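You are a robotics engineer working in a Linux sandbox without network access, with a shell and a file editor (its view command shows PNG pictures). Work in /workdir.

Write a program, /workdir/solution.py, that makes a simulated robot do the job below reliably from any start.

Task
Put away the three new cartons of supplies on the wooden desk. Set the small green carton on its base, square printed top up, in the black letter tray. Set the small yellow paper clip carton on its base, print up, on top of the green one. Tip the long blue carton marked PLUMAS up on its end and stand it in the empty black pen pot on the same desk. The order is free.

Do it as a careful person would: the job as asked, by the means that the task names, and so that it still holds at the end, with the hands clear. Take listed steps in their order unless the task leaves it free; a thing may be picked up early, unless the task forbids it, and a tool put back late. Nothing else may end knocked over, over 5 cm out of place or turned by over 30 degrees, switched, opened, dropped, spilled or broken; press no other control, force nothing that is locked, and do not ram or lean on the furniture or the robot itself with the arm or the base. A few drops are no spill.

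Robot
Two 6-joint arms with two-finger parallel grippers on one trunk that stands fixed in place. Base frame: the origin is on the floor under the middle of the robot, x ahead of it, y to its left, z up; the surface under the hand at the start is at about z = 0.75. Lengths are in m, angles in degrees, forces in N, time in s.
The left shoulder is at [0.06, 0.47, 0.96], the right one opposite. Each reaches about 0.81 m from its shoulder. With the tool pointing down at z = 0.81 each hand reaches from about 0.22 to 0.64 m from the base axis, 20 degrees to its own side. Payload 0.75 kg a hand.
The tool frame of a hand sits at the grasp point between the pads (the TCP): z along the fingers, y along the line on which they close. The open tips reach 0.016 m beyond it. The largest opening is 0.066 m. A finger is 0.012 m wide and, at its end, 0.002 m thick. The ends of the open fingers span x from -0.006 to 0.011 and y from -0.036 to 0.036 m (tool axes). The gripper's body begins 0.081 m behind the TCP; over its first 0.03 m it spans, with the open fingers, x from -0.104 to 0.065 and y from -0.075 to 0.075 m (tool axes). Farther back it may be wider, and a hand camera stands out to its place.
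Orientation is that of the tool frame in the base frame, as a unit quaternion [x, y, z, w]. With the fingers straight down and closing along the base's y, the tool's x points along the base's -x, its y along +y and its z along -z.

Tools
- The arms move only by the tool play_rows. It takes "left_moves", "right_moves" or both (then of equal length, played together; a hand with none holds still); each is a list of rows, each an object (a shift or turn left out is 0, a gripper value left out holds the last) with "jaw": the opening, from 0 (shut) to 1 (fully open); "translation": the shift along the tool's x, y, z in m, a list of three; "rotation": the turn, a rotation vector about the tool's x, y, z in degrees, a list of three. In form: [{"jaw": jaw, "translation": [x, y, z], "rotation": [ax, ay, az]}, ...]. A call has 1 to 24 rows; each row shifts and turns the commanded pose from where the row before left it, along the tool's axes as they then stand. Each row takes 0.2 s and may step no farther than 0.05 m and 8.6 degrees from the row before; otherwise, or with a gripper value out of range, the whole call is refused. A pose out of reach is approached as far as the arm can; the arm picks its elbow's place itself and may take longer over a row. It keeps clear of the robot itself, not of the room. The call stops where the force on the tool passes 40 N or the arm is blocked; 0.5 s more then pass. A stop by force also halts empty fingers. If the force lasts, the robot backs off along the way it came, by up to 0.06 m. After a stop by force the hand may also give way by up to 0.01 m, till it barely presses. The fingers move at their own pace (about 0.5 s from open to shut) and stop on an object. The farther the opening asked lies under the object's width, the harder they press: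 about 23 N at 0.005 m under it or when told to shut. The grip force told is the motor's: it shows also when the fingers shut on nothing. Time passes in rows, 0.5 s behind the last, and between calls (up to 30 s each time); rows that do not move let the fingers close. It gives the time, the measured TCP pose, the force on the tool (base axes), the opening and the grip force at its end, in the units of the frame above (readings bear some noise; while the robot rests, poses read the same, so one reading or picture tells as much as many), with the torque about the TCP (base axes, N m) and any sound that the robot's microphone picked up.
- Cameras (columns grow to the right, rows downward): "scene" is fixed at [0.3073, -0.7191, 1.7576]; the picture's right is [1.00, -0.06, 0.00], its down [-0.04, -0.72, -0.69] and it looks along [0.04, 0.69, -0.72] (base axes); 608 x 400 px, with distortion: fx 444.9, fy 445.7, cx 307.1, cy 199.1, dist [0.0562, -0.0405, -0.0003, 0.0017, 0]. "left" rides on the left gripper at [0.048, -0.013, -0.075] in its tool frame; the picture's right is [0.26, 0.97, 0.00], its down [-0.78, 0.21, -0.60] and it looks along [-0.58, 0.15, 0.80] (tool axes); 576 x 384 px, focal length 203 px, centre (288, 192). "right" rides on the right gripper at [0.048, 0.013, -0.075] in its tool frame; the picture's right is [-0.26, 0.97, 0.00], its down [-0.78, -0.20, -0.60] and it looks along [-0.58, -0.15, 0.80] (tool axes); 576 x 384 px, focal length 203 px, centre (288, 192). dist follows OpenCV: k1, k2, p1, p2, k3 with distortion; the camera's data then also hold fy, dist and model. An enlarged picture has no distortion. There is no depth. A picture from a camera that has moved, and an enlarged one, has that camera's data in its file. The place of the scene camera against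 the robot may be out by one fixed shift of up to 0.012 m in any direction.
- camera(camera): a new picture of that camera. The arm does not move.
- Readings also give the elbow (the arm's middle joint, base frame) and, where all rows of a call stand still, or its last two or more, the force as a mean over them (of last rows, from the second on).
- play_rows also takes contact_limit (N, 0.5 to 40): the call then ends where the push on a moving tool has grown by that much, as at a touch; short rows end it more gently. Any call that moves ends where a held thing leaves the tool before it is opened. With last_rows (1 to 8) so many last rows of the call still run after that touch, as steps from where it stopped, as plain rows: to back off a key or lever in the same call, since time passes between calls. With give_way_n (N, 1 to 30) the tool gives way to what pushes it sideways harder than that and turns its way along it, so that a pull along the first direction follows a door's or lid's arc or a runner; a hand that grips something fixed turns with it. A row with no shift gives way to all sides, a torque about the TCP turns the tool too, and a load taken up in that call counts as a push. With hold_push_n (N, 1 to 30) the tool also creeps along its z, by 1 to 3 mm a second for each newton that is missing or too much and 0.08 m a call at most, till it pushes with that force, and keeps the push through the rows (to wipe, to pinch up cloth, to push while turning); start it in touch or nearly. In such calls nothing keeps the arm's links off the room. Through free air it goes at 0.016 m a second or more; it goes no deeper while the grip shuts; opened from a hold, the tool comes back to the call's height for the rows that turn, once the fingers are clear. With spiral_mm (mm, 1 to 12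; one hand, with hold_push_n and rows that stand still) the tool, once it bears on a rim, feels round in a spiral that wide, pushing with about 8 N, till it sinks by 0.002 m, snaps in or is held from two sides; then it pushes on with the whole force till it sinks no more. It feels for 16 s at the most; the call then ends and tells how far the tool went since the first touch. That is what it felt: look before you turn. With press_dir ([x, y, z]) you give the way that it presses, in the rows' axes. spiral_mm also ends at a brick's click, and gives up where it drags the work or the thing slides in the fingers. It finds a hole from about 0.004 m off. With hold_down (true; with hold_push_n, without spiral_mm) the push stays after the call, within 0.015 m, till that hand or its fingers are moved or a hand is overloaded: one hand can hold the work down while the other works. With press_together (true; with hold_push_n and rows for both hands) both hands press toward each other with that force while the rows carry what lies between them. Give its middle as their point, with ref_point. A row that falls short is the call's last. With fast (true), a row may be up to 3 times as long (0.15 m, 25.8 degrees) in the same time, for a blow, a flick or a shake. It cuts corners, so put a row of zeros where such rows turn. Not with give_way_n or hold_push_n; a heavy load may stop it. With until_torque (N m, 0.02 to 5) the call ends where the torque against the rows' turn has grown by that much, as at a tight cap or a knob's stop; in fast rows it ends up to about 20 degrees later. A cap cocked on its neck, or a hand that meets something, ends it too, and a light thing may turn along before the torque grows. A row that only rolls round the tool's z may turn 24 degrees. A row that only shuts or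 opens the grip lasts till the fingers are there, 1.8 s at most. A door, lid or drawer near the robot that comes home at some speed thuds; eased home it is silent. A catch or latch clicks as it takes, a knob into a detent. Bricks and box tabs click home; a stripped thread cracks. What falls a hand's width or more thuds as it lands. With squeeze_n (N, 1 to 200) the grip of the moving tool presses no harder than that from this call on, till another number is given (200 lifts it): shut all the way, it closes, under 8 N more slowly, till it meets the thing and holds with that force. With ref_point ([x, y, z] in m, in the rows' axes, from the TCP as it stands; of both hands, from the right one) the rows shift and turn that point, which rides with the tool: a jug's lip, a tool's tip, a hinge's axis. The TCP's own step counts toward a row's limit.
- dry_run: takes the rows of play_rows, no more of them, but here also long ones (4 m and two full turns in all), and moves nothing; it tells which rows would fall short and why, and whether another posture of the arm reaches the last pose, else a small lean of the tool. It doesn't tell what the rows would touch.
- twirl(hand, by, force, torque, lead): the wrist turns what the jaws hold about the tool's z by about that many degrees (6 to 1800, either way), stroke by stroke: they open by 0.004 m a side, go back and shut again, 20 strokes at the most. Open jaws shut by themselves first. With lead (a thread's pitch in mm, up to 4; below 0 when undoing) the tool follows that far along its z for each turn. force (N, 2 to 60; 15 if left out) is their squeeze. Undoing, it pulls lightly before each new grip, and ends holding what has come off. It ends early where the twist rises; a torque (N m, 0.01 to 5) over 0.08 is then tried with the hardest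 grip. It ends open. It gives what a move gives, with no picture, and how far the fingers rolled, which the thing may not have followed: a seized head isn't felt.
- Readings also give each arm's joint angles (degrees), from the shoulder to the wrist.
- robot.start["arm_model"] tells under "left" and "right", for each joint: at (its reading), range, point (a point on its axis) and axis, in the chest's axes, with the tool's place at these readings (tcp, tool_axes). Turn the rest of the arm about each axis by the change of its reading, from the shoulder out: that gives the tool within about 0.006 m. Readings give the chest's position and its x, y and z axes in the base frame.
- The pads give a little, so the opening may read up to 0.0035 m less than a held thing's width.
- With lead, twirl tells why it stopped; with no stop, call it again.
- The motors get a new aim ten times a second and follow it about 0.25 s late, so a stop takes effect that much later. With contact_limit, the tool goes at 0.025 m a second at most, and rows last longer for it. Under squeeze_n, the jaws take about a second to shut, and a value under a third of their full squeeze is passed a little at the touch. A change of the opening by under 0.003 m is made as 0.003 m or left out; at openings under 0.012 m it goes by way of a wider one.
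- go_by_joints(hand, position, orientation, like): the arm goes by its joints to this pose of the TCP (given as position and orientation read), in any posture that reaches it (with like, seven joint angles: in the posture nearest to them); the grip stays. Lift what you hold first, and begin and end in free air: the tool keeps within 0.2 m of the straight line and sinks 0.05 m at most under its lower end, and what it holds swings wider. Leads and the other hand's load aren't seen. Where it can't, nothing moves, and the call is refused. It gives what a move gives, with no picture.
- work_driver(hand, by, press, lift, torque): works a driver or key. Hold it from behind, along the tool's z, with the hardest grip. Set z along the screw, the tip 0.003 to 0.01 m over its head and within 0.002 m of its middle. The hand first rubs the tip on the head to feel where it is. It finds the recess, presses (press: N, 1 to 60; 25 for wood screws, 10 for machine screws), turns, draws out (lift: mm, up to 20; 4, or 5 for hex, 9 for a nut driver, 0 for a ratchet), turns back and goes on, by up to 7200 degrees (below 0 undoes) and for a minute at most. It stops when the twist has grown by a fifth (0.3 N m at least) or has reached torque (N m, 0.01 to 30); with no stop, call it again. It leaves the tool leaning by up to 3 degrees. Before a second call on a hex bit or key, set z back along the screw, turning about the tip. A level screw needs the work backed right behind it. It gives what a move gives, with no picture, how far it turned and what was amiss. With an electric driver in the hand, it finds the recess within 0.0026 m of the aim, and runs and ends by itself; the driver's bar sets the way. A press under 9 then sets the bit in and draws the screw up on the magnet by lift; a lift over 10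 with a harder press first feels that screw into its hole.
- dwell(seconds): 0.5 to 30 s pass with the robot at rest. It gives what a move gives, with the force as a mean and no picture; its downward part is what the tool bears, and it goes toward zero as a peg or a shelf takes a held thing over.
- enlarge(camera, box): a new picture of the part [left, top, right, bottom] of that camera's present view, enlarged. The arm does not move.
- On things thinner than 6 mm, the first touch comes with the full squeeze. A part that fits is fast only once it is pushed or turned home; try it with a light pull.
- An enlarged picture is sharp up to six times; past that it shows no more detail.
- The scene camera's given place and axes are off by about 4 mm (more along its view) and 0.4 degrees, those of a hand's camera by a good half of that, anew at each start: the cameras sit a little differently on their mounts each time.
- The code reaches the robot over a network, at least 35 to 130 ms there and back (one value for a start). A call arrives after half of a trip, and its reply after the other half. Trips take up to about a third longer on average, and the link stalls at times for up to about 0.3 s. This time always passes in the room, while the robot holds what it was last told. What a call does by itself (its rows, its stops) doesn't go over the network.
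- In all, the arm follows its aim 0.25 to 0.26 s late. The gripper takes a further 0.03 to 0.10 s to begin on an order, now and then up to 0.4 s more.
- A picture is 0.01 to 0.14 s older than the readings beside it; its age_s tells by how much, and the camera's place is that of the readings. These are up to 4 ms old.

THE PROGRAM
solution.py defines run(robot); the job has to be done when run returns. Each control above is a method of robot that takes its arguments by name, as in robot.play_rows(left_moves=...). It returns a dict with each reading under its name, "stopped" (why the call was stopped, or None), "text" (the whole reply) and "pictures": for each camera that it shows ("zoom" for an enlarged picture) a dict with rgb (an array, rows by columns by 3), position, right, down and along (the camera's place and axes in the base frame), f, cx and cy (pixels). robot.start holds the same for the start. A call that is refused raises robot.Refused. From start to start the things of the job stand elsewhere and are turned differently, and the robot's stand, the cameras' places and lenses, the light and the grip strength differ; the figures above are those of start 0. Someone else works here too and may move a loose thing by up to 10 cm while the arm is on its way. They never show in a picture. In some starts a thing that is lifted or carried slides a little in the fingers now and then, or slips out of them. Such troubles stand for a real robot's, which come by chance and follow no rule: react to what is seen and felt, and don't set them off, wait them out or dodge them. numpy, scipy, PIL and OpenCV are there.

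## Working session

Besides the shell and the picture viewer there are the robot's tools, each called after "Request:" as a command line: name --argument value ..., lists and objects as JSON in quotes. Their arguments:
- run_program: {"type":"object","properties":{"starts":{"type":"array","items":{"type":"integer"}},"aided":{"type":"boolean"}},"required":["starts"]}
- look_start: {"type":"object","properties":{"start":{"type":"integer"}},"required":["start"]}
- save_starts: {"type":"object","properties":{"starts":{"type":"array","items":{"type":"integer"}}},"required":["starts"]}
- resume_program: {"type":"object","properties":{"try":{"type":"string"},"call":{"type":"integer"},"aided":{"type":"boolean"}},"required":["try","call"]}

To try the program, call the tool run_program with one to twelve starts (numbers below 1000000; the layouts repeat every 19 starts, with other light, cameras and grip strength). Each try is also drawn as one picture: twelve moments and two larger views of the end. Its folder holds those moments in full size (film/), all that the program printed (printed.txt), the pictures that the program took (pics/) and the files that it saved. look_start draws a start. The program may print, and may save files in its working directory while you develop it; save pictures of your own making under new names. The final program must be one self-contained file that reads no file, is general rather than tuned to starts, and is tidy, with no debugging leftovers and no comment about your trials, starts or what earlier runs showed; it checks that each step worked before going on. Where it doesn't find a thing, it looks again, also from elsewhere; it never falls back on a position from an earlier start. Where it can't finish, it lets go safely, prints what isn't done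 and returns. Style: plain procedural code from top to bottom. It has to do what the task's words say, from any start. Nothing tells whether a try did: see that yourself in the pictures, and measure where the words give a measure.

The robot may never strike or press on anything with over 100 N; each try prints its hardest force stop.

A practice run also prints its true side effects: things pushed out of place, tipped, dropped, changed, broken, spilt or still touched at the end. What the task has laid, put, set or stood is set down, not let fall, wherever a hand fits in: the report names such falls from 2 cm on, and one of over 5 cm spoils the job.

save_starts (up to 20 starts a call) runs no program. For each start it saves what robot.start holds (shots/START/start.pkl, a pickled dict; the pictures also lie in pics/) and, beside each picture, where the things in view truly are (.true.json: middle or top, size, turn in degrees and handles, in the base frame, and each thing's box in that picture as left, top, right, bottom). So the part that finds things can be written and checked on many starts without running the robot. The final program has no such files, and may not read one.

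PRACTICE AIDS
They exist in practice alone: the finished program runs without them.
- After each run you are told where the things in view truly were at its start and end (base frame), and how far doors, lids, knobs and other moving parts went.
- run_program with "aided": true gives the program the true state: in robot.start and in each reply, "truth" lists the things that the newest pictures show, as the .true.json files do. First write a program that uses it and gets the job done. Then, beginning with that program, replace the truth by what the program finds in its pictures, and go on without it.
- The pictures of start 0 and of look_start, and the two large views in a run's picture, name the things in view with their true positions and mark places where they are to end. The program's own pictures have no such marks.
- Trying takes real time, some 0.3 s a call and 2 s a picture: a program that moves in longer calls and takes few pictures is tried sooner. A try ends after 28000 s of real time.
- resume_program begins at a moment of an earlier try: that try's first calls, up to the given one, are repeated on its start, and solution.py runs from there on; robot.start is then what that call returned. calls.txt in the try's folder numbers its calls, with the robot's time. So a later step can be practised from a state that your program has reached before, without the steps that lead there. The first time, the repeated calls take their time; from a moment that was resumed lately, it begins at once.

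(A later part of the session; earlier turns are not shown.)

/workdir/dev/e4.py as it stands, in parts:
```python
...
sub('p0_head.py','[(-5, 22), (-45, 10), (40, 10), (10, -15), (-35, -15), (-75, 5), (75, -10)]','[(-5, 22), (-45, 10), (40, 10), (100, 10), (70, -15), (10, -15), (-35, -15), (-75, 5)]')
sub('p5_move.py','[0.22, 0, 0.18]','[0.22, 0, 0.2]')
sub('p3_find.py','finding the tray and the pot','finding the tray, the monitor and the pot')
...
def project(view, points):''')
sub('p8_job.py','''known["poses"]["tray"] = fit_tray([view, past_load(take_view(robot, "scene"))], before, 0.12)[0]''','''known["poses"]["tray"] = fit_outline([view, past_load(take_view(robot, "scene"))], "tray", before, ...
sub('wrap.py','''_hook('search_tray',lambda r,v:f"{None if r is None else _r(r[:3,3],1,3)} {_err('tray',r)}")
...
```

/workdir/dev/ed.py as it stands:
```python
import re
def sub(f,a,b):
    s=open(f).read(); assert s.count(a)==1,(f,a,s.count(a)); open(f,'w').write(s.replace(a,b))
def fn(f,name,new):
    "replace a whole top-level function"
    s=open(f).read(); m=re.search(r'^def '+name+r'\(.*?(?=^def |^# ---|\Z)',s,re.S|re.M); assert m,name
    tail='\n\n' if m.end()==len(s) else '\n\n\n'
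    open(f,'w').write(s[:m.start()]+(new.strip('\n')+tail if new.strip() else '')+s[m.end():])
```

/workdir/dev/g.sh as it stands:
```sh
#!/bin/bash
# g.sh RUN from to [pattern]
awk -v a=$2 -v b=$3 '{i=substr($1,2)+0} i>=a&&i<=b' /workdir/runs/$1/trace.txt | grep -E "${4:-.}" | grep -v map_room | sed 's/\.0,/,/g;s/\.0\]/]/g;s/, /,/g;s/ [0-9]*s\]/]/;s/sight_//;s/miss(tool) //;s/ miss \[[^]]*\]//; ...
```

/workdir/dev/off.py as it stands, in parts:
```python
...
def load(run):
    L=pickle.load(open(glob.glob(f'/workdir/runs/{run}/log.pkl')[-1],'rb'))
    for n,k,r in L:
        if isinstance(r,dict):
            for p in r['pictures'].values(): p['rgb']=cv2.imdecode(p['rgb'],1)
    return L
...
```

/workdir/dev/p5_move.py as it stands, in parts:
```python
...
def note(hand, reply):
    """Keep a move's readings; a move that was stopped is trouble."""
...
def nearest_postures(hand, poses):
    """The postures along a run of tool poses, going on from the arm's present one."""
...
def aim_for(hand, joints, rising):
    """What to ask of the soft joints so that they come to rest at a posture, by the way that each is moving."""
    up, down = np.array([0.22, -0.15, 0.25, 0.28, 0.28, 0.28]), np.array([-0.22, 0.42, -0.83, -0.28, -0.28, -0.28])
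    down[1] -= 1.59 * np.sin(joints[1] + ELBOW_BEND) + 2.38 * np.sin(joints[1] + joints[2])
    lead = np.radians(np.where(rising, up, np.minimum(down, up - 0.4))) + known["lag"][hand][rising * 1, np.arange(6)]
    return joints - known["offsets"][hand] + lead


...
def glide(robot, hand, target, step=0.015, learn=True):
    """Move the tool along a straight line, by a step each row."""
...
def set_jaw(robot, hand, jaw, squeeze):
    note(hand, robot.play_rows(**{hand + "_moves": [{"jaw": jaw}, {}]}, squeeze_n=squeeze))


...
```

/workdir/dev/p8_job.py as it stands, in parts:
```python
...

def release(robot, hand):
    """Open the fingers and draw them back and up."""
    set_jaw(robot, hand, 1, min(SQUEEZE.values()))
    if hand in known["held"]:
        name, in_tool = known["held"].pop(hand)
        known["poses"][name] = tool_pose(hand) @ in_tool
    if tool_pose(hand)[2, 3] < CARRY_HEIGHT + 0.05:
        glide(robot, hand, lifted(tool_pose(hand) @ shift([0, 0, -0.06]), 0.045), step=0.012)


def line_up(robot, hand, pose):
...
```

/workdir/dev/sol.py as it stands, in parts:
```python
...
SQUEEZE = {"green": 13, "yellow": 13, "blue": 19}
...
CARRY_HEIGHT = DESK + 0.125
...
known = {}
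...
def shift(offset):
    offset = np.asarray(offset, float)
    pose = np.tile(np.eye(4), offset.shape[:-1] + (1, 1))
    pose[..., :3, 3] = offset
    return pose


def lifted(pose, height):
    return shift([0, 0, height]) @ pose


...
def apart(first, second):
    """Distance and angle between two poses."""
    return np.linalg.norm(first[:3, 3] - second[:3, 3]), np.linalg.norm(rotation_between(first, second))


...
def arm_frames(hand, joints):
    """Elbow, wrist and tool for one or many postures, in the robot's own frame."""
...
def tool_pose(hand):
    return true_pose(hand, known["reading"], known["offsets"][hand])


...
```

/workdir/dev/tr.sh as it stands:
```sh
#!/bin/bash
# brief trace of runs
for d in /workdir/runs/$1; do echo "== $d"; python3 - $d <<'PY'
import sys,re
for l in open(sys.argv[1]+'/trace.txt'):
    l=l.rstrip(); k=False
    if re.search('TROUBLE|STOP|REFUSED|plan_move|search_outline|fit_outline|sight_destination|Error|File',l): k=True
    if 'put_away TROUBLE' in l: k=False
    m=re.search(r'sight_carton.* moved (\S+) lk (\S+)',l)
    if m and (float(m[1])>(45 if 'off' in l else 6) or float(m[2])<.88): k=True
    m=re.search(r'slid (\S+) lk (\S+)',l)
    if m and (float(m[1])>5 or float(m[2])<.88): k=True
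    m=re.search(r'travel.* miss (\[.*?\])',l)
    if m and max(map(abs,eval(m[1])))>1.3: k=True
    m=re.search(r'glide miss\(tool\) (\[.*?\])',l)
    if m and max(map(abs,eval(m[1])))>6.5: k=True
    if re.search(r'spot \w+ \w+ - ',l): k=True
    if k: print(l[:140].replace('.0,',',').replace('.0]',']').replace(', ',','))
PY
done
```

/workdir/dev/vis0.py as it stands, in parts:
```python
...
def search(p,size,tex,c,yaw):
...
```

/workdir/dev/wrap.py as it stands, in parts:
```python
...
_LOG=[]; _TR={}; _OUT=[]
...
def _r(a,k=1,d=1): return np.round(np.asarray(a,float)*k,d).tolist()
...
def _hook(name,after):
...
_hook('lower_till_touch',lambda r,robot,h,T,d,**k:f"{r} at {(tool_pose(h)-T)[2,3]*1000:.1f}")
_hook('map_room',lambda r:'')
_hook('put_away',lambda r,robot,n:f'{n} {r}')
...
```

Request:
run_program --starts '[41,42,43,44,45,46,47,48,49,50,55,58]' --aided true

```text
start 41: the program ran to its end; ended at 236 s after 137 calls; force stops 0; side effects: none; picture: runs/015_start41/film.png
truly, at the start (base frame, m): eyelet box middle [0.273, -0.182, 0.77], turned 13.0 degrees; letter tray middle [0.57, -0.353, 0.782], turned 106.0 degrees; paper clip box middle [0.282, -0.398, 0.763], turned 155.0 degrees; pen box middle [0.557, 0.402, 0.762], turned 9.0 degrees; pen pot middle [0.711, 0.407, 0.799], turned 166.0 degrees; notepad middle [0.342, 0.086, 0.754], turned -14.0 degrees; desk phone zero key middle [0.553, 0.046, 0.788], slid to -0.0 (shut 0.0, open 0.002); desk phone nine key middle [0.566, 0.022, 0.794], slid to -0.0 (shut 0.0, open 0.002); handset middle [0.61, 0.133, 0.816], turned -103.0 degrees
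truly, at the end (base frame, m): eyelet box middle [0.595, -0.345, 0.774], turned -29.0 degrees; letter tray middle [0.571, -0.353, 0.783], turned 106.0 degrees; paper clip box middle [0.598, -0.345, 0.807], turned 61.0 degrees; pen box middle [0.711, 0.409, 0.831], turned -1.0 degrees; pen pot middle [0.711, 0.407, 0.799], turned 166.0 degrees; computer mouse middle [0.344, 0.436, 0.769], turned -102.0 degrees; print computer middle [0.531, 0.743, 0.931], turned -94.0 degrees
truly, parts that move: desk phone zero key slides from 0 (shut) to 2 (open) mm: -0 at the start, -0 to -0 on the way, -0 at the end; desk phone nine key slides from 0 (shut) to 2 (open) mm: -0 at the start, -0 to -0 on the way, -0 at the end; print computer print key slides from 0 (shut) to 3 (open) mm: -0 at the start, -0 to -0 on the way, -0 at the end; print computer power switch turns from 0 (shut) to 50 (open) degrees: -0 at the start, -0 to -0 on the way, -0 at the end

start 42: the program ran to its end; ended at 218 s after 130 calls; force stops 0; side effects: none; picture: runs/015_start42/film.png
truly, at the start (base frame, m): eyelet box middle [0.475, -0.285, 0.77], turned -178.0 degrees; letter tray middle [0.733, -0.33, 0.782], turned -123.0 degrees; paper clip box middle [0.37, -0.352, 0.763], turned 70.0 degrees; pen box middle [0.592, 0.356, 0.762], turned -100.0 degrees; pen pot middle [0.706, 0.313, 0.799], turned -105.0 degrees; notepad middle [0.445, 0.099, 0.754], turned -11.0 degrees; desk phone zero key middle [0.657, 0.069, 0.788], slid to -0.0 (shut 0.0, open 0.002); desk phone nine key middle [0.672, 0.045, 0.794], slid to -0.0 (shut 0.0, open 0.002); handset middle [0.71, 0.159, 0.816], turned -101.0 degrees
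truly, at the end (base frame, m): eyelet box middle [0.666, -0.306, 0.774], turned -108.0 degrees; letter tray middle [0.733, -0.33, 0.783], turned -123.0 degrees; paper clip box middle [0.668, -0.306, 0.807], turned 163.0 degrees; pen box middle [0.709, 0.313, 0.831], turned 110.0 degrees; pen pot middle [0.706, 0.313, 0.799], turned -105.0 degrees; computer mouse middle [0.43, 0.449, 0.769], turned -99.0 degrees
truly, parts that move: desk phone zero key slides from 0 (shut) to 2 (open) mm: -0 at the start, -0 to -0 on the way, -0 at the end; desk phone nine key slides from 0 (shut) to 2 (open) mm: -0 at the start, -0 to -0 on the way, -0 at the end; print computer print key slides from 0 (shut) to 3 (open) mm: -0 at the start, -0 to -0 on the way, -0 at the end

start 43: the program ran to its end; ended at 242 s after 139 calls; force stops 0; side effects: none; picture: runs/015_start43/film.png
truly, at the start (base frame, m): eyelet box middle [0.33, -0.126, 0.77], turned -95.0 degrees; letter tray middle [0.67, -0.274, 0.782], turned 64.0 degrees; paper clip box middle [0.4, -0.366, 0.763], turned -57.0 degrees; pen box middle [0.551, 0.415, 0.762], turned -11.0 degrees; pen pot middle [0.697, 0.353, 0.799], turned -176.0 degrees; notepad middle [0.335, 0.154, 0.754], turned -5.0 degrees; desk phone zero key middle [0.549, 0.146, 0.788], slid to -0.0 (shut 0.0, open 0.002); desk phone nine key middle [0.566, 0.125, 0.794], slid to -0.0 (shut 0.0, open 0.002); handset middle [0.592, 0.241, 0.816], turned -95.0 degrees
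truly, at the end (base frame, m): eyelet box middle [0.631, -0.283, 0.774], turned 3.0 degrees; letter tray middle [0.67, -0.274, 0.783], turned 64.0 degrees; paper clip box middle [0.63, -0.285, 0.807], turned -176.0 degrees; pen box middle [0.698, 0.353, 0.831], turned 25.0 degrees; pen pot middle [0.697, 0.353, 0.799], turned -176.0 degrees; computer mouse middle [0.283, 0.5, 0.769], turned -93.0 degrees
truly, parts that move: desk phone zero key slides from 0 (shut) to 2 (open) mm: -0 at the start, -0 to -0 on the way, -0 at the end; desk phone nine key slides from 0 (shut) to 2 (open) mm: -0 at the start, -0 to -0 on the way, -0 at the end; print computer print key slides from 0 (shut) to 3 (open) mm: -0 at the start, -0 to -0 on the way, -0 at the end

start 44: the program ran to its end; ended at 217 s after 133 calls; force stops 0; side effects: none; picture: runs/015_start44/film.png
truly, at the start (base frame, m): eyelet box middle [0.26, -0.245, 0.77], turned 137.0 degrees; letter tray middle [0.685, -0.287, 0.782], turned 137.0 degrees; paper clip box middle [0.352, -0.286, 0.763], turned 82.0 degrees; pen box middle [0.562, 0.331, 0.762], turned 156.0 degrees; pen pot middle [0.738, 0.349, 0.799], turned 134.0 degrees; notepad middle [0.339, 0.144, 0.754], turned -10.0 degrees; desk phone zero key middle [0.551, 0.116, 0.788], slid to -0.0 (shut 0.0, open 0.002); desk phone nine key middle [0.566, 0.093, 0.794], slid to -0.0 (shut 0.0, open 0.002); handset middle [0.603, 0.207, 0.816], turned -100.0 degrees; desk phone middle [0.599, 0.143, 0.793], turned -100.0 degrees
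truly, at the end (base frame, m): eyelet box middle [0.649, -0.349, 0.774], turned 46.0 degrees; letter tray middle [0.685, -0.287, 0.783], turned 137.0 degrees; paper clip box middle [0.649, -0.347, 0.807], turned 47.0 degrees; pen box middle [0.742, 0.348, 0.831], turned 139.0 degrees; pen pot middle [0.738, 0.349, 0.799], turned 134.0 degrees; computer mouse middle [0.32, 0.494, 0.769], turned -98.0 degrees
truly, parts that move: desk phone zero key slides from 0 (shut) to 2 (open) mm: -0 at the start, -0 to -0 on the way, -0 at the end; desk phone nine key slides from 0 (shut) to 2 (open) mm: -0 at the start, -0 to -0 on the way, -0 at the end

start 45: the program ran to its end; ended at 225 s after 141 calls; force stops 0; side effects: none; picture: runs/015_start45/film.png
truly, at the start (base frame, m): eyelet box middle [0.337, -0.124, 0.77], turned -157.0 degrees; letter tray middle [0.656, -0.307, 0.782], turned -121.0 degrees; paper clip box middle [0.36, -0.215, 0.763], turned 72.0 degrees; pen box middle [0.39, 0.39, 0.762], turned 159.0 degrees; pen pot middle [0.769, 0.37, 0.799], turned 9.0 degrees; notepad middle [0.35, 0.149, 0.754], turned -6.0 degrees; desk phone zero key middle [0.564, 0.136, 0.788], slid to -0.0 (shut 0.0, open 0.002); desk phone nine key middle [0.581, 0.115, 0.794], slid to -0.0 (shut 0.0, open 0.002); handset middle [0.61, 0.231, 0.816], turned -96.0 degrees; desk phone middle [0.61, 0.167, 0.793], turned -96.0 degrees
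truly, at the end (base frame, m): eyelet box middle [0.668, -0.307, 0.774], turned -91.0 degrees; letter tray middle [0.656, -0.307, 0.783], turned -121.0 degrees; paper clip box middle [0.67, -0.307, 0.807], turned 179.0 degrees; pen box middle [0.769, 0.369, 0.831], turned -162.0 degrees; pen pot middle [0.769, 0.371, 0.799], turned 9.0 degrees; computer mouse middle [0.306, 0.497, 0.769], turned -94.0 degrees
truly, parts that move: desk phone zero key slides from 0 (shut) to 2 (open) mm: -0 at the start, -0 to -0 on the way, -0 at the end; desk phone nine key slides from 0 (shut) to 2 (open) mm: -0 at the start, -0 to -0 on the way, -0 at the end; middle desk pedestal drawer slides from 0 (shut) to 405 (open) mm: 0 at the start, 0 to 0 on the way, 0 at the end

start 46: the program ran to its end; ended at 220 s after 136 calls; force stops 0; side effects: none; picture: runs/015_start46/film.png
truly, at the start (base frame, m): eyelet box middle [0.457, 0.053, 0.77], turned 58.0 degrees; letter tray middle [0.678, 0.267, 0.782], turned -143.0 degrees; paper clip box middle [0.353, -0.071, 0.763], turned 169.0 degrees; pen box middle [0.176, 0.718, 0.762], turned 13.0 degrees; pen pot middle [0.336, 0.833, 0.799], turned -165.0 degrees; notepad middle [0.185, 0.356, 0.754], turned 29.0 degrees; handset middle [0.351, 0.571, 0.816], turned -61.0 degrees; desk phone zero key middle [0.368, 0.468, 0.788], slid to -0.0 (shut 0.0, open 0.002); desk phone nine key middle [0.394, 0.46, 0.794], slid to -0.0 (shut 0.0, open 0.002); desk phone middle [0.388, 0.519, 0.793], turned -61.0 degrees; computer mouse middle [-0.05, 0.614, 0.769], turned -57.0 degrees
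truly, at the end (base frame, m): eyelet box middle [0.649, 0.277, 0.774], turned 127.0 degrees; letter tray middle [0.678, 0.267, 0.783], turned -143.0 degrees; paper clip box middle [0.649, 0.274, 0.807], turned -158.0 degrees; pen box middle [0.338, 0.833, 0.831], turned 121.0 degrees; pen pot middle [0.337, 0.833, 0.799], turned -165.0 degrees; handset middle [0.351, 0.571, 0.816], turned -61.0 degrees; desk phone nine key middle [0.394, 0.46, 0.794], slid to -0.0 (shut 0.0, open 0.002); desk phone middle [0.388, 0.519, 0.793], turned -61.0 degrees; notepad middle [0.185, 0.356, 0.754], turned 29.0 degrees
truly, parts that move: desk phone zero key slides from 0 (shut) to 2 (open) mm: -0 at the start, -0 to -0 on the way, -0 at the end; desk phone nine key slides from 0 (shut) to 2 (open) mm: -0 at the start, -0 to -0 on the way, -0 at the end; top desk pedestal drawer slides from 0 (shut) to 405 (open) mm: 0 at the start, 0 to 0 on the way, 0 at the end; middle desk pedestal drawer slides from 0 (shut) to 405 (open) mm: 0 at the start, 0 to 0 on the way, 0 at the end; print computer print key slides from 0 (shut) to 3 (open) mm: -0 at the start, -0 to -0 on the way, -0 at the end

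start 47: the program ran to its end; ended at 415 s after 243 calls; force stops 0; side effects: none; picture: runs/015_start47/film.png
truly, at the start (base frame, m): eyelet box middle [0.318, -0.256, 0.77], turned 31.0 degrees; letter tray middle [0.618, -0.28, 0.782], turned -109.0 degrees; paper clip box middle [0.235, -0.363, 0.763], turned -54.0 degrees; pen box middle [0.593, 0.299, 0.762], turned -65.0 degrees; pen pot middle [0.803, 0.371, 0.799], turned -16.0 degrees; notepad middle [0.34, 0.09, 0.754], turned -10.0 degrees; desk phone zero key middle [0.552, 0.064, 0.788], slid to -0.0 (shut 0.0, open 0.002); desk phone nine key middle [0.568, 0.041, 0.794], slid to -0.0 (shut 0.0, open 0.002); handset middle [0.604, 0.155, 0.816], turned -99.0 degrees; desk phone middle [0.6, 0.092, 0.793], turned -100.0 degrees
truly, at the end (base frame, m): eyelet box middle [0.632, -0.283, 0.774], turned 85.0 degrees; letter tray middle [0.618, -0.28, 0.783], turned -109.0 degrees; paper clip box middle [0.633, -0.285, 0.807], turned 176.0 degrees; pen box middle [0.807, 0.371, 0.831], turned -173.0 degrees; pen pot middle [0.802, 0.371, 0.799], turned -16.0 degrees; computer mouse middle [0.318, 0.44, 0.769], turned -98.0 degrees
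truly, parts that move: desk phone zero key slides from 0 (shut) to 2 (open) mm: -0 at the start, -0 to -0 on the way, -0 at the end; desk phone nine key slides from 0 (shut) to 2 (open) mm: -0 at the start, -0 to -0 on the way, -0 at the end
Trouble: the left arm was stopped: stopped in row 8 (left hand): the held thing left the tool; the commanded pose is now the measured one.
Trouble: the left arm was stopped: stopped in row 6 (left hand): the held thing left the tool; the commanded pose is now the measured one.
Trouble: the left arm was stopped: stopped in row 8 (left hand): the held thing left the tool; the commanded pose is now the measured one.
Trouble: the left arm was stopped: stopped in row 8 (left hand): the held thing left the tool; the commanded pose is now the measured one.

start 48: the program ran to its end; ended at 237 s after 140 calls; force stops 0; side effects: none; picture: runs/015_start48/film.png
truly, at the start (base frame, m): eyelet box middle [0.247, -0.293, 0.77], turned 53.0 degrees; letter tray middle [0.647, -0.466, 0.782], turned -75.0 degrees; paper clip box middle [0.353, -0.433, 0.763], turned 108.0 degrees; pen box middle [0.586, 0.285, 0.762], turned 113.0 degrees; pen pot middle [0.758, 0.243, 0.799], turned 105.0 degrees; notepad middle [0.412, 0.005, 0.754], turned -14.0 degrees; desk phone zero key middle [0.622, -0.039, 0.788], slid to -0.0 (shut 0.0, open 0.002); computer mouse middle [0.419, 0.355, 0.769], turned -102.0 degrees
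truly, at the end (base frame, m): eyelet box middle [0.661, -0.47, 0.774], turned -46.0 degrees; letter tray middle [0.647, -0.466, 0.783], turned -75.0 degrees; paper clip box middle [0.665, -0.469, 0.807], turned 45.0 degrees; pen box middle [0.761, 0.243, 0.831], turned -84.0 degrees; pen pot middle [0.758, 0.243, 0.799], turned 105.0 degrees; print computer middle [0.515, 0.719, 0.931], turned -94.0 degrees; computer mouse middle [0.419, 0.355, 0.769], turned -102.0 degrees
truly, parts that move: desk phone zero key slides from 0 (shut) to 2 (open) mm: -0 at the start, -0 to -0 on the way, -0 at the end; print computer print key slides from 0 (shut) to 3 (open) mm: -0 at the start, -0 to -0 on the way, -0 at the end; desk phone nine key slides from 0 (shut) to 2 (open) mm: -0 at the start, -0 to -0 on the way, -0 at the end

start 49: the program ran to its end; ended at 265 s after 165 calls; force stops 0; side effects: none; picture: runs/015_start49/film.png
truly, at the start (base frame, m): eyelet box middle [0.382, -0.238, 0.77], turned 78.0 degrees; letter tray middle [0.678, -0.34, 0.782], turned 66.0 degrees; paper clip box middle [0.355, -0.45, 0.763], turned -130.0 degrees; pen box middle [0.456, 0.355, 0.762], turned 104.0 degrees; pen pot middle [0.664, 0.355, 0.799], turned -19.0 degrees; notepad middle [0.355, 0.018, 0.754], turned -7.0 degrees; desk phone zero key middle [0.568, 0.001, 0.788], slid to -0.0 (shut 0.0, open 0.002); handset middle [0.616, 0.094, 0.816], turned -97.0 degrees; desk phone nine key middle [0.585, -0.022, 0.794], slid to -0.0 (shut 0.0, open 0.002); desk phone middle [0.615, 0.03, 0.793], turned -97.0 degrees; computer mouse middle [0.319, 0.367, 0.769], turned -95.0 degrees
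truly, at the end (base frame, m): eyelet box middle [0.615, -0.307, 0.774], turned 37.0 degrees; letter tray middle [0.678, -0.34, 0.783], turned 66.0 degrees; paper clip box middle [0.616, -0.309, 0.807], turned 37.0 degrees; pen box middle [0.666, 0.352, 0.831], turned 119.0 degrees; pen pot middle [0.664, 0.355, 0.799], turned -19.0 degrees; computer mouse middle [0.319, 0.367, 0.769], turned -95.0 degrees; print computer middle [0.467, 0.779, 0.931], turned -87.0 degrees
truly, parts that move: desk phone zero key slides from 0 (shut) to 2 (open) mm: -0 at the start, -0 to -0 on the way, -0 at the end; desk phone nine key slides from 0 (shut) to 2 (open) mm: -0 at the start, -0 to -0 on the way, -0 at the end; print computer print key slides from 0 (shut) to 3 (open) mm: -0 at the start, -0 to -0 on the way, -0 at the end
Trouble: the left arm was stopped: stopped in row 7 (left hand): the held thing left the tool; the commanded pose is now the measured one.

start 50: the program ran to its end; ended at 284 s after 169 calls; force stops 0; side effects: none; picture: runs/015_start50/film.png
truly, at the start (base frame, m): eyelet box middle [0.299, 0.117, 0.77], turned 129.0 degrees; letter tray middle [0.728, 0.275, 0.782], turned 68.0 degrees; paper clip box middle [0.489, 0.023, 0.763], turned 92.0 degrees; pen box middle [0.073, 0.639, 0.762], turned -71.0 degrees; pen pot middle [0.108, 0.793, 0.799], turned -58.0 degrees; handset middle [0.301, 0.588, 0.816], turned -49.0 degrees; desk phone zero key middle [0.338, 0.49, 0.788], slid to -0.0 (shut 0.0, open 0.002); notepad middle [0.182, 0.343, 0.754], turned 41.0 degrees; desk phone nine key middle [0.366, 0.487, 0.794], slid to -0.0 (shut 0.0, open 0.002); desk phone middle [0.347, 0.544, 0.793], turned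 -49.0 degrees
truly, at the end (base frame, m): eyelet box middle [0.669, 0.301, 0.774], turned -38.0 degrees; letter tray middle [0.728, 0.275, 0.783], turned 68.0 degrees; paper clip box middle [0.67, 0.299, 0.807], turned 143.0 degrees; pen box middle [0.11, 0.793, 0.831], turned 152.0 degrees; pen pot middle [0.108, 0.793, 0.799], turned -58.0 degrees; handset middle [0.301, 0.588, 0.816], turned -49.0 degrees; desk phone zero key middle [0.338, 0.49, 0.788], slid to -0.0 (shut 0.0, open 0.002); desk phone nine key middle [0.366, 0.487, 0.794], slid to -0.0 (shut 0.0, open 0.002); desk phone middle [0.347, 0.544, 0.793], turned -49.0 degrees; notepad middle [0.182, 0.343, 0.754], turned 41.0 degrees
truly, parts that move: desk phone zero key slides from 0 (shut) to 2 (open) mm: -0 at the start, -0 to -0 on the way, -0 at the end; desk phone nine key slides from 0 (shut) to 2 (open) mm: -0 at the start, -0 to -0 on the way, -0 at the end; top desk pedestal drawer slides from 0 (shut) to 405 (open) mm: 0 at the start, 0 to 0 on the way, 0 at the end; middle desk pedestal drawer slides from 0 (shut) to 405 (open) mm: 0 at the start, 0 to 0 on the way, 0 at the end; print computer print key slides from 0 (shut) to 3 (open) mm: -0 at the start, -0 to -0 on the way, -0 at the end
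Trouble: the left arm was stopped: stopped in row 10 (left hand): the held thing left the tool; the commanded pose is now the measured one.

start 55: the program ran to its end; ended at 236 s after 140 calls; force stops 0; side effects: none; picture: runs/015_start55/film.png
truly, at the start (base frame, m): eyelet box middle [0.46, 0.191, 0.77], turned 43.0 degrees; letter tray middle [0.771, 0.348, 0.782], turned 32.0 degrees; paper clip box middle [0.401, 0.104, 0.763], turned 180.0 degrees; pen box middle [0.075, 0.704, 0.762], turned -31.0 degrees; pen pot middle [0.25, 0.874, 0.799], turned 175.0 degrees; notepad middle [0.196, 0.367, 0.754], turned 40.0 degrees; desk phone zero key middle [0.354, 0.511, 0.788], slid to -0.0 (shut 0.0, open 0.002); handset middle [0.319, 0.609, 0.816], turned -50.0 degrees; desk phone nine key middle [0.382, 0.507, 0.794], slid to -0.0 (shut 0.0, open 0.002); desk phone middle [0.365, 0.564, 0.793], turned -50.0 degrees; computer mouse middle [-0.082, 0.569, 0.769], turned -48.0 degrees
truly, at the end (base frame, m): eyelet box middle [0.718, 0.387, 0.774], turned -162.0 degrees; letter tray middle [0.771, 0.348, 0.783], turned 32.0 degrees; paper clip box middle [0.721, 0.387, 0.807], turned -161.0 degrees; pen box middle [0.252, 0.878, 0.831], turned -44.0 degrees; pen pot middle [0.25, 0.876, 0.799], turned 176.0 degrees; handset middle [0.319, 0.609, 0.816], turned -50.0 degrees; desk phone zero key middle [0.354, 0.511, 0.788], slid to -0.0 (shut 0.0, open 0.002); desk phone nine key middle [0.382, 0.507, 0.794], slid to -0.0 (shut 0.0, open 0.002); notepad middle [0.196, 0.367, 0.754], turned 40.0 degrees; desk phone middle [0.365, 0.564, 0.793], turned -50.0 degrees
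truly, parts that move: desk phone zero key slides from 0 (shut) to 2 (open) mm: -0 at the start, -0 to -0 on the way, -0 at the end; desk phone nine key slides from 0 (shut) to 2 (open) mm: -0 at the start, -0 to -0 on the way, -0 at the end; top desk pedestal drawer slides from 0 (shut) to 405 (open) mm: 0 at the start, 0 to 0 on the way, 0 at the end; middle desk pedestal drawer slides from 0 (shut) to 405 (open) mm: 0 at the start, 0 to 0 on the way, 0 at the end

start 58: the program ran to its end; ended at 263 s after 158 calls; force stops 0; side effects: none; picture: runs/015_start58/film.png
truly, at the start (base frame, m): eyelet box middle [0.302, -0.283, 0.77], turned -70.0 degrees; letter tray middle [0.698, -0.33, 0.782], turned 89.0 degrees; paper clip box middle [0.251, -0.515, 0.763], turned 148.0 degrees; pen box middle [0.591, 0.169, 0.762], turned 73.0 degrees; pen pot middle [0.752, 0.212, 0.799], turned -179.0 degrees; notepad middle [0.365, -0.052, 0.754], turned -13.0 degrees; computer mouse middle [0.363, 0.299, 0.769], turned -101.0 degrees; desk phone zero key middle [0.576, -0.089, 0.788], slid to -0.0 (shut 0.0, open 0.002); handset middle [0.633, -0.001, 0.816], turned -103.0 degrees; desk phone nine key middle [0.59, -0.113, 0.794], slid to -0.0 (shut 0.0, open 0.002)
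truly, at the end (base frame, m): eyelet box middle [0.632, -0.327, 0.774], turned -17.0 degrees; letter tray middle [0.698, -0.33, 0.783], turned 89.0 degrees; paper clip box middle [0.634, -0.327, 0.807], turned -16.0 degrees; pen box middle [0.754, 0.212, 0.831], turned -156.0 degrees; pen pot middle [0.752, 0.211, 0.799], turned -179.0 degrees; computer mouse middle [0.363, 0.299, 0.769], turned -101.0 degrees
truly, parts that move: desk phone zero key slides from 0 (shut) to 2 (open) mm: -0 at the start, -0 to -0 on the way, -0 at the end; desk phone nine key slides from 0 (shut) to 2 (open) mm: -0 at the start, -0 to -0 on the way, -0 at the end; print computer print key slides from 0 (shut) to 3 (open) mm: -0 at the start, -0 to -0 on the way, -0 at the end
Trouble: the left arm was stopped: stopped in row 15 (left hand): the held thing left the tool; the commanded pose is now the measured one.
```

```bash
cd /workdir/dev; python3 audit.py '015_*' | sed 's/[0-9]*:clipboard[^|]*| *//g' | cut -c1-420; grep -h -B3 "STOP" ../runs/015_start47/trace.txt | cut -c1-140 | sed 's/\.0,/,/g;s/\.0\]/]/g;s/, /,/g'
```

```text
015_start41 54:G [-2,0,0] t0
015_start42 69:grip Y [2,-1,0] t0
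015_start43 31:G [-1,-98,0] t0
015_start44 
015_start45 89:G [0,2,2] t5 | 89:rel Y [0,4,2] t4 | 90:G [0,-1,-2] t-5 | 90:Y [0,-2,-2] t-5
015_start46 78:grip Y [0,-4,0] t0
015_start47 92:G [2,1,0] t0 | 117:STOP [0.587,0.304,0.762] t0 | 141:STOP [0.58,0.305,0.762] t0 | 165:STOP [0.569,0.317,0.762] t0 | 189:STOP [0.559,0.322,0.762] t0
015_start48 69:grip Y [-2,0,0] t0 | 100:B [44,61,0] t0 | 130:rel B [1,2,0] t0
015_start49 112:STOP [0.453,0.354,0.762] t0
015_start50 87:STOP [0.475,0.036,0.763] t0 | 163:clipboard [173,-104,-60] t0
015_start55 86:grip Y [0,-2,0] t0 | 130:pen pot [0,2,0] t0
015_start58 84:G [-1,-4,4] t9 | 84:rel Y [-2,-8,5] t9 | 85:G [0,3,-4] t-9 | 85:Y [1,5,-4] t-9 | 109:STOP [0.661,0.158,0.762] t0
[113 196s] glide miss(tool) [0.1,-2.6,-2.2] dz 2.2 ang 0.6 F [4,-1,5] 
[114 196s] sight_carton left blue moved 0.4 lk 0.98 tilt 0.2 z 0.7630 err [2,-3,1] yaw -0.2 
[116 198s] sight_load slid 3.1 lk 0.97 w 53.6 F 14.9 pad [-42,0.2,0.8] tilt 1.1 err [3,-3,0] yaw 0.3 
[117 198s] STOP play_rows stopped in row 8 (left hand): the held thing left the tool; the commanded pose is now the measured one
--
[137 236s] glide miss(tool) [-1.9,0.4,1.8] dz -2.1 ang 0.5 F [-19,4,4] 
[138 236s] sight_carton left blue moved 0.4 lk 0.98 tilt 0.3 z 0.7630 err [2,-2,1] yaw -0.0 
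[140 238s] sight_load slid 3.5 lk 0.97 w 53.4 F 15.8 pad [-42.7,0.2,-2.7] tilt 1.3 err [2,-2,-0] yaw -0.0 
[141 238s] STOP play_rows stopped in row 6 (left hand): the held thing left the tool; the commanded pose is now the measured one
--
[161 275s] glide miss(tool) [-1.6,0.7,-1.1] dz 1.3 ang 0.7 F [-8,3,5] 
[162 275s] sight_carton left blue moved 0.5 lk 0.98 tilt 0.5 z 0.7630 err [2,-2,1] yaw -0.0 
[164 276s] sight_load slid 1.5 lk 0.97 w 53.4 F 15.1 pad [-40.9,-0.1,-0.2] tilt 0.4 err [2,-2,1] yaw 0.7 
[165 276s] STOP play_rows stopped in row 8 (left hand): the held thing left the tool; the commanded pose is now the measured one
--
[185 312s] glide miss(tool) [-0.5,-1.1,1.5] dz -1.4 ang 0.5 F [-17,4,4] 
[186 312s] sight_carton left blue moved 0.2 lk 0.98 tilt 0.5 z 0.7630 err [3,-2,1] yaw 0.1 
[188 314s] sight_load slid 2.8 lk 0.97 w 53.4 F 15.4 pad [-39.9,-0.1,-2.3] tilt 0.5 err [3,-3,1] yaw 0.0 
[189 314s] STOP play_rows stopped in row 8 (left hand): the held thing left the tool; the commanded pose is now the measured one
```

```bash
cd /workdir/dev; for d in ../runs/015_*; do echo -n "$(basename $d): "; grep -o "FOOT.*" $d/trace.txt | sed 's/FOOT r //;s/ z /@/;s/(.*//' | tr '\n' ' '; echo; done; for s in 49 50 58; do grep -h -B2 "STOP" ../runs/015_start$s/trace.txt | cut -c1-140 | sed 's/\.0,/,/g;s/\.0\]/]/g;s/, /,/g'; done
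```

```text
015_start41: 41.4@116  30.4@126  31.4@108  31.0@76  
015_start42: 32.2@123  30.3@109  32.2@76  
015_start43: 30.1@123  30.2@110  30.1@77  
015_start44: 31.7@118  31.0@105  31.1@75  
015_start45: 30.8@124  31.9@109  30.6@78  
015_start46: 30.7@125  32.1@109  31.3@77  
015_start47: 33.0@121  34.2@101  31.8@105  31.6@72  
015_start48: 33.1@122  30.5@109  31.5@78  
015_start49: 31.8@123  30.6@108  30.8@77  
015_start50: 35.9@123  31.0@122  31.0@110  30.1@79  
015_start55: 31.2@124  30.8@106  30.7@77  
015_start58: 32.1@110  30.5@109  31.4@76  
[109 165s] sight_carton left blue moved 0.7 lk 0.98 tilt 0.7 z 0.7625 err [-5,-2,0] yaw -0.5 
[111 167s] sight_load slid 2.4 lk 0.98 w 53.4 F 18.5 pad [-41.6,0.2,-1.7] tilt 0.6 err [-5,-2,-1] yaw -0.5 
[112 167s] STOP play_rows stopped in row 7 (left hand): the held thing left the tool; the commanded pose is now the measured one
[84 131s] sight_carton left yellow moved 0.4 lk 0.98 tilt 0.5 z 0.7649 err [9,3,2] yaw 0.2 
[86 133s] sight_load slid 1.7 lk 0.98 w 47.5 F 11.4 pad [-1.2,0,-1.9] tilt 0.4 err [10,3,2] yaw -0.0 
[87 133s] STOP play_rows stopped in row 10 (left hand): the held thing left the tool; the commanded pose is now the measured one
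[107 168s] glide miss(tool) [1.9,-1.7,4.7] dz -5.3 ang 0.5 F [0,-1,-9] 
[108 168s] sight_load slid 0.3 lk 0.88 w 55.6 F 15.9 pad [41.4,0.2,2.6] tilt 1.4 err [1,-5,1] yaw 0.1 
[109 168s] STOP play_rows stopped in row 15 (left hand): the held thing left the tool; the commanded pose is now the measured one
```

```bash
cd /workdir/dev; ./g.sh 015_start47 205 226; echo; ./g.sh 015_start58 76 87;  echo; ./g.sh 015_start45 81 91; echo; ./g.sh 015_start58 103 110
```

```text
[205] glide [0.9,0,1.7] dz -2.0 ang 0.5 F [5,2,6] 
[206] carton left blue moved 1.2 lk 0.96 tilt 0.2 z 0.7623 err [3,-4,0] yaw -0.1 
[207] glide [-1,1.7,-0.1] dz 0.5 ang 0.5 F [-16,3,5] 
[208] carton left blue moved 0.4 lk 0.96 tilt 0.3 z 0.7625 err [2,-3,1] yaw -0.0 
[209] glide [-0.5,1,-1.7] dz 1.7 ang 0.4 F [-15,2,5] 
[210] carton left blue moved 0.3 lk 0.95 tilt 0.3 z 0.7627 err [2,-3,1] yaw -0.0 
[212] load slid 1.4 lk 0.94 w 53.4 F 14.9 pad [-42,-0.2,1] tilt 0.3 err [3,-4,1] yaw -0.5 
[213] glide [4.1,-2.7,5.1] dz -6.3 ang 1.2 F [-3,-1,-10] 
[214] load slid 3.9 lk 0.94 w 53.4 F 15.0 pad [-42.2,-0.3,1.1] tilt 2.9 err [3,-3,-0] yaw -0.6 
[218] travel left [-5,36,81,16,15,161] at [0.7,0.51,0.9] 
[219] destination moved 4.9 err [4,-5,-49] yaw 16.0 
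[221] travel left [5,49,46,23,23,155] at [0.79,0.37,0.99] 
[222] load slid 0.2 lk 0.94 w 53.4 F 15.2 pad [-42.2,-0.2,1.1] tilt 0.7 err [3,-5,3] yaw -2.7 FOOT r 33.0 z 121 
[223] glide [-8.6,2.3,1.5] dz -8.4 ang 1.0 F [6,-0,5] 
[224] load slid 0.0 lk 0.94 w 53.4 F 15.2 pad [-42.2,-0.2,1.1] tilt 0.9 err [3,-5,2] yaw -0.9 FOOT r 34.2 z 101 
[225] glide [-3.9,1.5,2.7] dz -4.6 ang 0.3 F [-29,-0,-1] 
[226] load slid 0.0 lk 0.94 w 53.4 F 15.4 pad [-42.2,-0.3,1.1] tilt 0.2 err [3,-5,2] yaw -20.7 FOOT r 31.8 z 105 

[76] load slid 0.9 lk 0.97 w 47.6 F 11.4 pad [0.5,-0,-2.5] tilt 0.7 err [0,-7,2] yaw -1.2 
[77] glide [-3.4,-0.2,2] dz -2.8 ang 0.7 F [2,1,4] 
[78] load slid 0.4 lk 0.96 w 47.6 F 10.6 pad [0.4,-0.1,-2.5] tilt 0.5 err [1,-7,2] yaw -1.1 
[79] glide [-1.3,-1.5,-0.7] dz 0.4 ang 0.3 F [0,-0,5] 
[80] glide [2.7,-2,-2.8] dz 3.4 ang 0.4 F [-25,-8,3] 
[81] glide [3.8,-1.9,-3.4] dz 4.3 ang 0.8 F [8,3,12] 
[82] glide [5,-2.2,-5.5] dz 6.6 ang 1.3 F [9,2,10] 
[83] glide [5.7,-2.2,-8] dz 9.2 ang 1.4 F [19,6,14] 
[83] lower_till_touch True at 1.2 
[85] glide [1.7,-2.4,-4.6] dz 4.9 ang 0.6 F [-3,-1,-10] 
[86] carton right yellow moved 4.7 lk 0.98 tilt 2.9 z 0.8090 err [1,-8,2] yaw -1.1 

[81] travel right [18,44,57,-11,57,-157] at [0.66,-0.31,0.89] 
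[82] load slid 0.6 lk 0.94 w 47.4 F 12.1 pad [-1.4,0.9,-2.3] tilt 0.6 err [2,-2,0] yaw -0.1 
[83] glide [1.8,-2,-3] dz 3.4 ang 0.7 F [6,1,5] 
[84] load slid 0.1 lk 0.96 w 47.4 F 11.6 pad [-1.4,0.9,-2.3] tilt 0.8 err [3,-2,1] yaw -0.1 
[85] glide [0.9,0.8,-0.1] dz 0.5 ang 0.5 F [6,2,4] 
[86] glide [1.2,0.4,-1.7] dz 2.1 ang 0.3 F [-19,-7,3] 
[87] glide [3.1,0.2,-3.4] dz 4.4 ang 0.8 F [4,-0,6] 
[88] glide [4.9,-0.8,-5.3] dz 6.8 ang 1.1 F [-14,-6,6] 
[88] lower_till_touch True at 1.8 
[90] glide [0.2,0,-1.4] dz 1.3 ang 0.3 F [23,8,-1] 
[91] carton right yellow moved 2.1 lk 0.98 tilt 2.8 z 0.8075 err [2,-3,0] yaw -0.2 

[103] glide [-0.8,-0.2,0.1] dz 0.1 ang 0.3 F [-22,10,5] 
[104] carton left blue moved 0.2 lk 0.91 tilt 0.4 z 0.7634 err [1,-4,1] yaw 0.6 
[106] load slid 2.0 lk 0.9 w 55.6 F 16.0 pad [41.4,0.2,2.6] tilt 0.9 err [1,-4,1] yaw 0.0 
[107] glide [1.9,-1.7,4.7] dz -5.3 ang 0.5 F [0,-1,-9] 
[108] load slid 0.3 lk 0.88 w 55.6 F 15.9 pad [41.4,0.2,2.6] tilt 1.4 err [1,-5,1] yaw 0.1 
[109] STOP play_rows stopped in row 15 (left hand): the held thing left the tool; the commanded pose is now the measured one
[109] travel TROUBLE the left arm was stopped: stopped in row 15 (left hand): the held thing left the tool; the commanded pos
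[109] destination TROUBLE the left arm was stopped: stopped in row 15 (left hand): the held thing left the tool; the commande
```

```bash
cd /workdir/dev; cat > slips.py <<'E'
import glob,re,sys
for d in sorted(glob.glob('/workdir/runs/'+sys.argv[1]+'/trace.txt')):
    L=open(d).read().split('\n'); o=[]; fresh=False; last=None
    for l in L:
        if 'sight_carton' in l and 'left the' not in l:
            m=re.search(r'sight_carton \w+ (\w+) moved',l)
            if m: last=m[1]; prev=l
        m=re.search(r'\[(\d+) .*sight_load slid (\S+) .* F (\S+) pad \[(\S+), \S+, (\S+)\]',l)
        if m and int(m[1])-int(prev[1:].split()[0])==2: o.append(f" {last[0].upper()}{float(m[3]):.0f}")
        elif m and float(m[2])>5: o.append(f"~{float(m[2]):.0f}")
        m=re.search(r'STOP.*row (\d+).*left the tool',l)
        if m: o.append(f"X{m[1]}")
    print(d.split('/')[3][:3],d.split('/')[3][9:],''.join(o))
E
python3 slips.py '0*' | awk 'NF>2' | paste - - - | column -t -s$'\t' | cut -c1-170
```

```text
bash: column: command not found
```

```bash
cd /workdir/dev; python3 slips.py '0*' | awk 'NF>2' | grep -v '^01[34]' | cut -c2-70 | paste -d'|' - - -
```

```text
07 2  G11 G10 Y10 B10~19~12 B10~7~11|08 1  G10~12 G12 Y11 G12 B11~12 B10~10~13~10~6|08 13  G10~10 Y10~6 B10~9 B9~17
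08 4  G12~11 Y12 G12 B12~32~31 B12~11~6~8~12|08 8  G12~10 Y12 G13 B12~11 B12|09 2  G27 Y16 G15 B27
10 19  G9 Y10 G10 B10|10 20  G10~8 Y10 G10 B9~256~35~16 B10~7|10 22  G10 Y10 G10 B10~14
10 24  G10 Y11 G10 B10|10 25  G12 Y10 G9 B12|10 26  G10 Y10 B10
10 27  G10 Y10 G10 B10|10 28  G12 Y13 G13 B12|10 29  G11X8 G12~24~21 Y12X10 Y12 G12 B12~17
10 30  G9X8 G10 Y10 G10 B10|11 22  G13X8 G11 Y12 B19X10 B18X7 B18~6|11 23  G11 Y12 G13 B19
11 27  G11 Y13 G12 B19~6|11 30  G11X8 G10~10 Y13 G12 B19|11 31  G11 Y12 B18~107 B18
11 36  G11 Y13 G12 B19|12 31  G10 Y12 B18|12 32  G11 Y13 G13 B19
12 33  G12 Y12 G12 B19X7 B18X10 B19|12 34  G12 Y12 G13 B18|12 35  G12 Y12 G11 B17
12 37  G13 Y12 G11 B15|12 39  G13 G13 Y13 B16|12 40  G12~9 Y13 G12 B19~7
15 41  G11 Y12~13 B18~20|15 42  G11 Y12~7 G13 B18|15 43  G12 Y12 G12 B17
15 44  G13 Y11 B18|15 45  G11 Y12 G12 B19|15 46  G12 Y12 B19~6
15 47  G12 Y11 G14 B15X8 B16X6 B15X8 B15X8 B15|15 48  G12 Y12 G12 B15|15 49  G11~16 Y13~7 G13 B18X7 B19~9
15 50  G11 Y11X10 Y10 G11 B16~10|15 55  G10 Y12 G12 B19|15 58  G11 Y10 G11 B16X15 B16~7
```

```bash
cd /workdir/dev; python3 - <<'E'
from ed import *
fn('p5_move.py','follow','''def steer(robot, hand, aims):
    """Play rows that take the aim of the arm's motors through some postures."""
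    rows = []
    for last, aim in zip([known["aim"][hand], *aims], aims):
        distance, angle = apart(*arm_frames(hand, np.array([last, aim]))[2])
        poses = arm_frames(hand, np.linspace(last, aim, int(max(distance / 0.047, angle / 0.14)) + 2))[2]
        rows += [{"translation": change[:3, 3].tolist(),
                  "rotation": Rotation.from_matrix(change[:3, :3]).as_rotvec(degrees=True).tolist()}
                 for change in np.linalg.inv(poses[:-1]) @ poses[1:]]
    for first in range(0, len(rows), 24):
        note(hand, robot.play_rows(**{hand + "_moves": rows[first:first + 24]}))
    known["aim"][hand] = aims[-1]


def follow(robot, hand, path, learn=True):
    """Take the arm through some postures, and learn by how much each joint misses the last."""
    rising, moved = np.diff(path, axis=0) > 0, np.ptp(path, axis=0) > 0.0007
    steer(robot, hand, [np.where(moved, aim_for(hand, joints, way), known["aim"][hand])
                        for joints, way in zip(path, np.vstack([rising[:1], rising]))])
    if learn:
        miss = np.clip(path[-1] - nearest_postures(hand, [tool_pose(hand)])[0], -0.008, 0.008)
        known["lag"][hand][rising[-1] * 1, np.arange(6)] += 0.7 * miss * moved
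        known["lag"][hand] = np.clip(known["lag"][hand], -0.015, 0.015)


def ease_off(robot, hand):
    """Stop pressing down, without rising, so that the hand stays where it is when it opens."""
    here, above = nearest_postures(hand, [tool_pose(hand), lifted(tool_pose(hand), 0.005)])
    steer(robot, hand, [0.75 * aim_for(hand, here, above > here) + 0.25 * aim_for(hand, here, above < here)])
''')
fn('p8_job.py','release','''def release(robot, hand):
    """Open the fingers and draw them back and up."""
    if hand in known["held"]:
        ease_off(robot, hand)
        name, in_tool = known["held"].pop(hand)
        known["poses"][name] = tool_pose(hand) @ in_tool
    set_jaw(robot, hand, 1, min(SQUEEZE.values()))
    if tool_pose(hand)[2, 3] < CARRY_HEIGHT + 0.05:
        glide(robot, hand, lifted(tool_pose(hand) @ shift([0, 0, -0.06]), 0.045), step=0.012)
''')
sub('wrap.py',"_hook('map_room'","""_PP=[None]
def _mv(r,robot,h,*a):
    p=np.array(_LOG[-1][2][h+'_position']); q=next(np.array(x[2][h+'_position']) for x in _LOG[-2::-1] if not isinstance(x[2],str) and h+'_position' in x[2]); return f"d {_r(p-q,1000)}"
_hook('ease_off',_mv); _hook('set_jaw',lambda r,robot,h,j,s:_mv(r,robot,h) if j else None)
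_hook('map_room'""")
E
python3 build.py wrap.py; python3 - <<'E'
import pickle,glob,numpy as np
# how far did the tool move at each opening in batch 015
for d in sorted(glob.glob('/workdir/runs/015_*/log.pkl')):
    L=pickle.load(open(d,'rb')); o=[]
    for i,(n,k,r) in enumerate(L):
        mv=[(h[:-6],v) for h,v in k.items() if h.endswith('_moves')]
        if mv and mv[0][1][0].get('jaw')==1 and mv[0][0]+'_position' in L[i-1][2] and not L[i-1][2]['stopped']:
            h=mv[0][0]; o.append(np.round(np.subtract(r[h+'_position'],L[i-1][2][h+'_position'])*1000).astype(int).tolist())
    print(d.split('/')[3][9:],str(o).replace(' ',''))
E
./tr.sh '015_start4[1-4]' | grep -v plan_move | cut -c1-120
```

```text
41 [[-1,0,-3],[-1,0,-5],[0,0,0]]
42 [[1,0,-1],[0,0,-3],[0,0,-3]]
43 [[1,-1,0],[0,0,0],[0,0,0]]
44 [[0,0,-2],[-1,-1,-5],[0,0,-4]]
45 [[0,0,-3],[0,0,-1],[-1,2,-7]]
46 [[-1,1,-3],[-1,1,-5],[0,0,0]]
47 [[0,0,0],[0,0,0],[0,0,-1]]
48 [[0,0,0],[0,0,0],[1,0,0]]
49 [[0,0,0],[0,0,0],[0,0,0]]
50 [[-1,0,-1],[0,-1,0],[-1,0,-4]]
55 [[0,0,-2],[2,-1,0],[0,0,-5]]
58 [[0,0,-1],[-1,-1,-1],[0,0,0]]
== /workdir/runs/015_start41
[14 23s] search_outline monitor 1.27 [0.53,0.74] err [2,-3,-181] yaw -94.5
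[19 31s] search_outline tray 3.42 [0.56,-0.37] err [-7,-18,-32] yaw 0.5
[23 31s] search_outline monitor 2.20 [0.53,0.74] err [2,-3,-181] yaw -93.0
[46 68s] fit_outline 0.93 moved 0 err [27,16,-32] yaw -1.0
[46 68s] fit_outline 0.93 moved 0 err [27,16,-32] yaw -1.0
[52 76s] glide miss(tool) [2.5,2.1,-7.3] dz 7.6 ang 0.5 F [-22,-5,6]
[57 80s] fit_outline 0.97 moved 0 err [26,16,-33] yaw 0.5
[57 80s] fit_outline 0.97 moved 0 err [26,16,-33] yaw 0.5
[74 110s] sight_destination moved 3.9 err [8,8,2] yaw 0.2
[77 115s] sight_load slid 12.9 lk 0.98 w 47.5 F 11.5 pad [2.2,-0.1,6.9] tilt 2.0 err [5,8,4] yaw -0.1
[87 127s] sight_carton right yellow moved 6.2 lk 0.97 tilt 2.9 z 0.8108 err [6,8,4] yaw 0.3
[97 152s] search_outline monitor 2.25 [0.5,0.75] err [-27,3,-181] yaw -91.5 (1.6s)
[112 178s] sight_destination moved 9.3 err [-5,8,-49] yaw -166.0
[114 181s] sight_load slid 20.1 lk 0.96 w 53.3 F 18.5 pad [-47.1,-0.2,2] tilt 8.3 err [-5,6,2] yaw 0.7 FOOT r 41.4 z 116
== /workdir/runs/015_start42
[14 24s] search_outline monitor 0.84 [0.51,0.93]
[19 32s] search_outline tray 2.92 [0.74,-0.33] err [3,2,-32] yaw -0.0
[23 32s] search_outline monitor 1.14 [0.5,0.92]
[47 71s] fit_outline 0.78 moved 0 err [7,28,-32] yaw -1.5
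[47 71s] fit_outline 0.78 moved 0 err [7,28,-32] yaw -1.5
[57 81s] fit_outline 0.90 moved 6 err [3,24,-33] yaw -0.0
[57 81s] fit_outline 0.89 moved 5 err [4,24,-33] yaw -0.0
[72 107s] sight_load slid 6.9 lk 0.97 w 47.6 F 13.0 pad [-1.4,0.6,2.9] tilt 1.9 err [-6,15,1] yaw 2.2
[74 112s] sight_destination moved 0.6 err [-6,25,0] yaw 2.1
[93 151s] search_outline monitor 1.82 [0.6,1]  (1.2s)
[109 177s] sight_destination moved 19.1 err [17,16,-49] yaw 105.0
[120 191s] glide miss(tool) [-7.5,-1.1,0.5] dz 7.5 ang 1.1 F [-14,4,10]
== /workdir/runs/015_start43
[14 22s] search_outline monitor 1.32 [0.4,0.81] err [-21,-19,-181] yaw 88.0
[19 30s] search_outline tray 2.43 [0.67,-0.28] err [1,-8,-32] yaw 0.5
[23 30s] search_outline monitor 1.77 [0.4,0.81] err [-21,-15,-181] yaw 88.0
[33 54s] sight_carton right green moved 101.8 lk 0.98 tilt 0.7 z 0.7700 err [3,-4,0] yaw -0.6 off [0,-0.4,-0.1,-0.8,-0.3
[51 82s] fit_outline 0.73 moved 6 err [4,-8,-32] yaw -1.0
[51 82s] fit_outline 0.73 moved 6 err [4,-8,-32] yaw -1.0
[62 95s] fit_outline 0.78 moved 0 err [4,-8,-33] yaw -1.0
[62 95s] fit_outline 0.78 moved 3 err [7,-8,-33] yaw -1.0
[82 136s] sight_destination moved 3.1 err [4,-6,-0] yaw -0.3
[102 176s] search_outline monitor 1.86 [0.4,0.83] err [-25,3,-181] yaw 89.5 (1.1s)
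[117 199s] sight_destination moved 3.4 err [2,4,-49] yaw 176.0
[129 215s] glide miss(tool) [7.4,-1.3,-1.8] dz 7.6 ang 0.5 F [-5,1,7]
== /workdir/runs/015_start44
[14 25s] search_outline monitor 1.55 [0.52,0.98]
[19 33s] search_outline tray 3.07 [0.69,-0.3] err [3,-13,-32] yaw 1.0
[23 33s] spot scene blue -  lk 0.45 (1.0s)
[24 33s] search_outline monitor 1.99 [0.53,1]
[47 69s] fit_outline 0.75 moved 4 err [14,2,-32] yaw -2.0
[47 69s] fit_outline 0.74 moved 7 err [11,2,-32] yaw -2.0
[57 80s] fit_outline 0.82 moved 6 err [18,-2,-33] yaw 2.5
[57 80s] fit_outline 0.82 moved 6 err [18,-2,-33] yaw 2.5
[74 110s] sight_destination moved 2.2 err [4,7,1] yaw 0.3
[95 149s] search_outline monitor 2.00 [0.46,1.02]  (1.0s)
[110 172s] sight_destination moved 11.0 err [-2,9,-49] yaw -134.0
[122 187s] glide miss(tool) [8.9,1.9,-0.8] dz 8.8 ang 0.8 F [-18,6,8]
```

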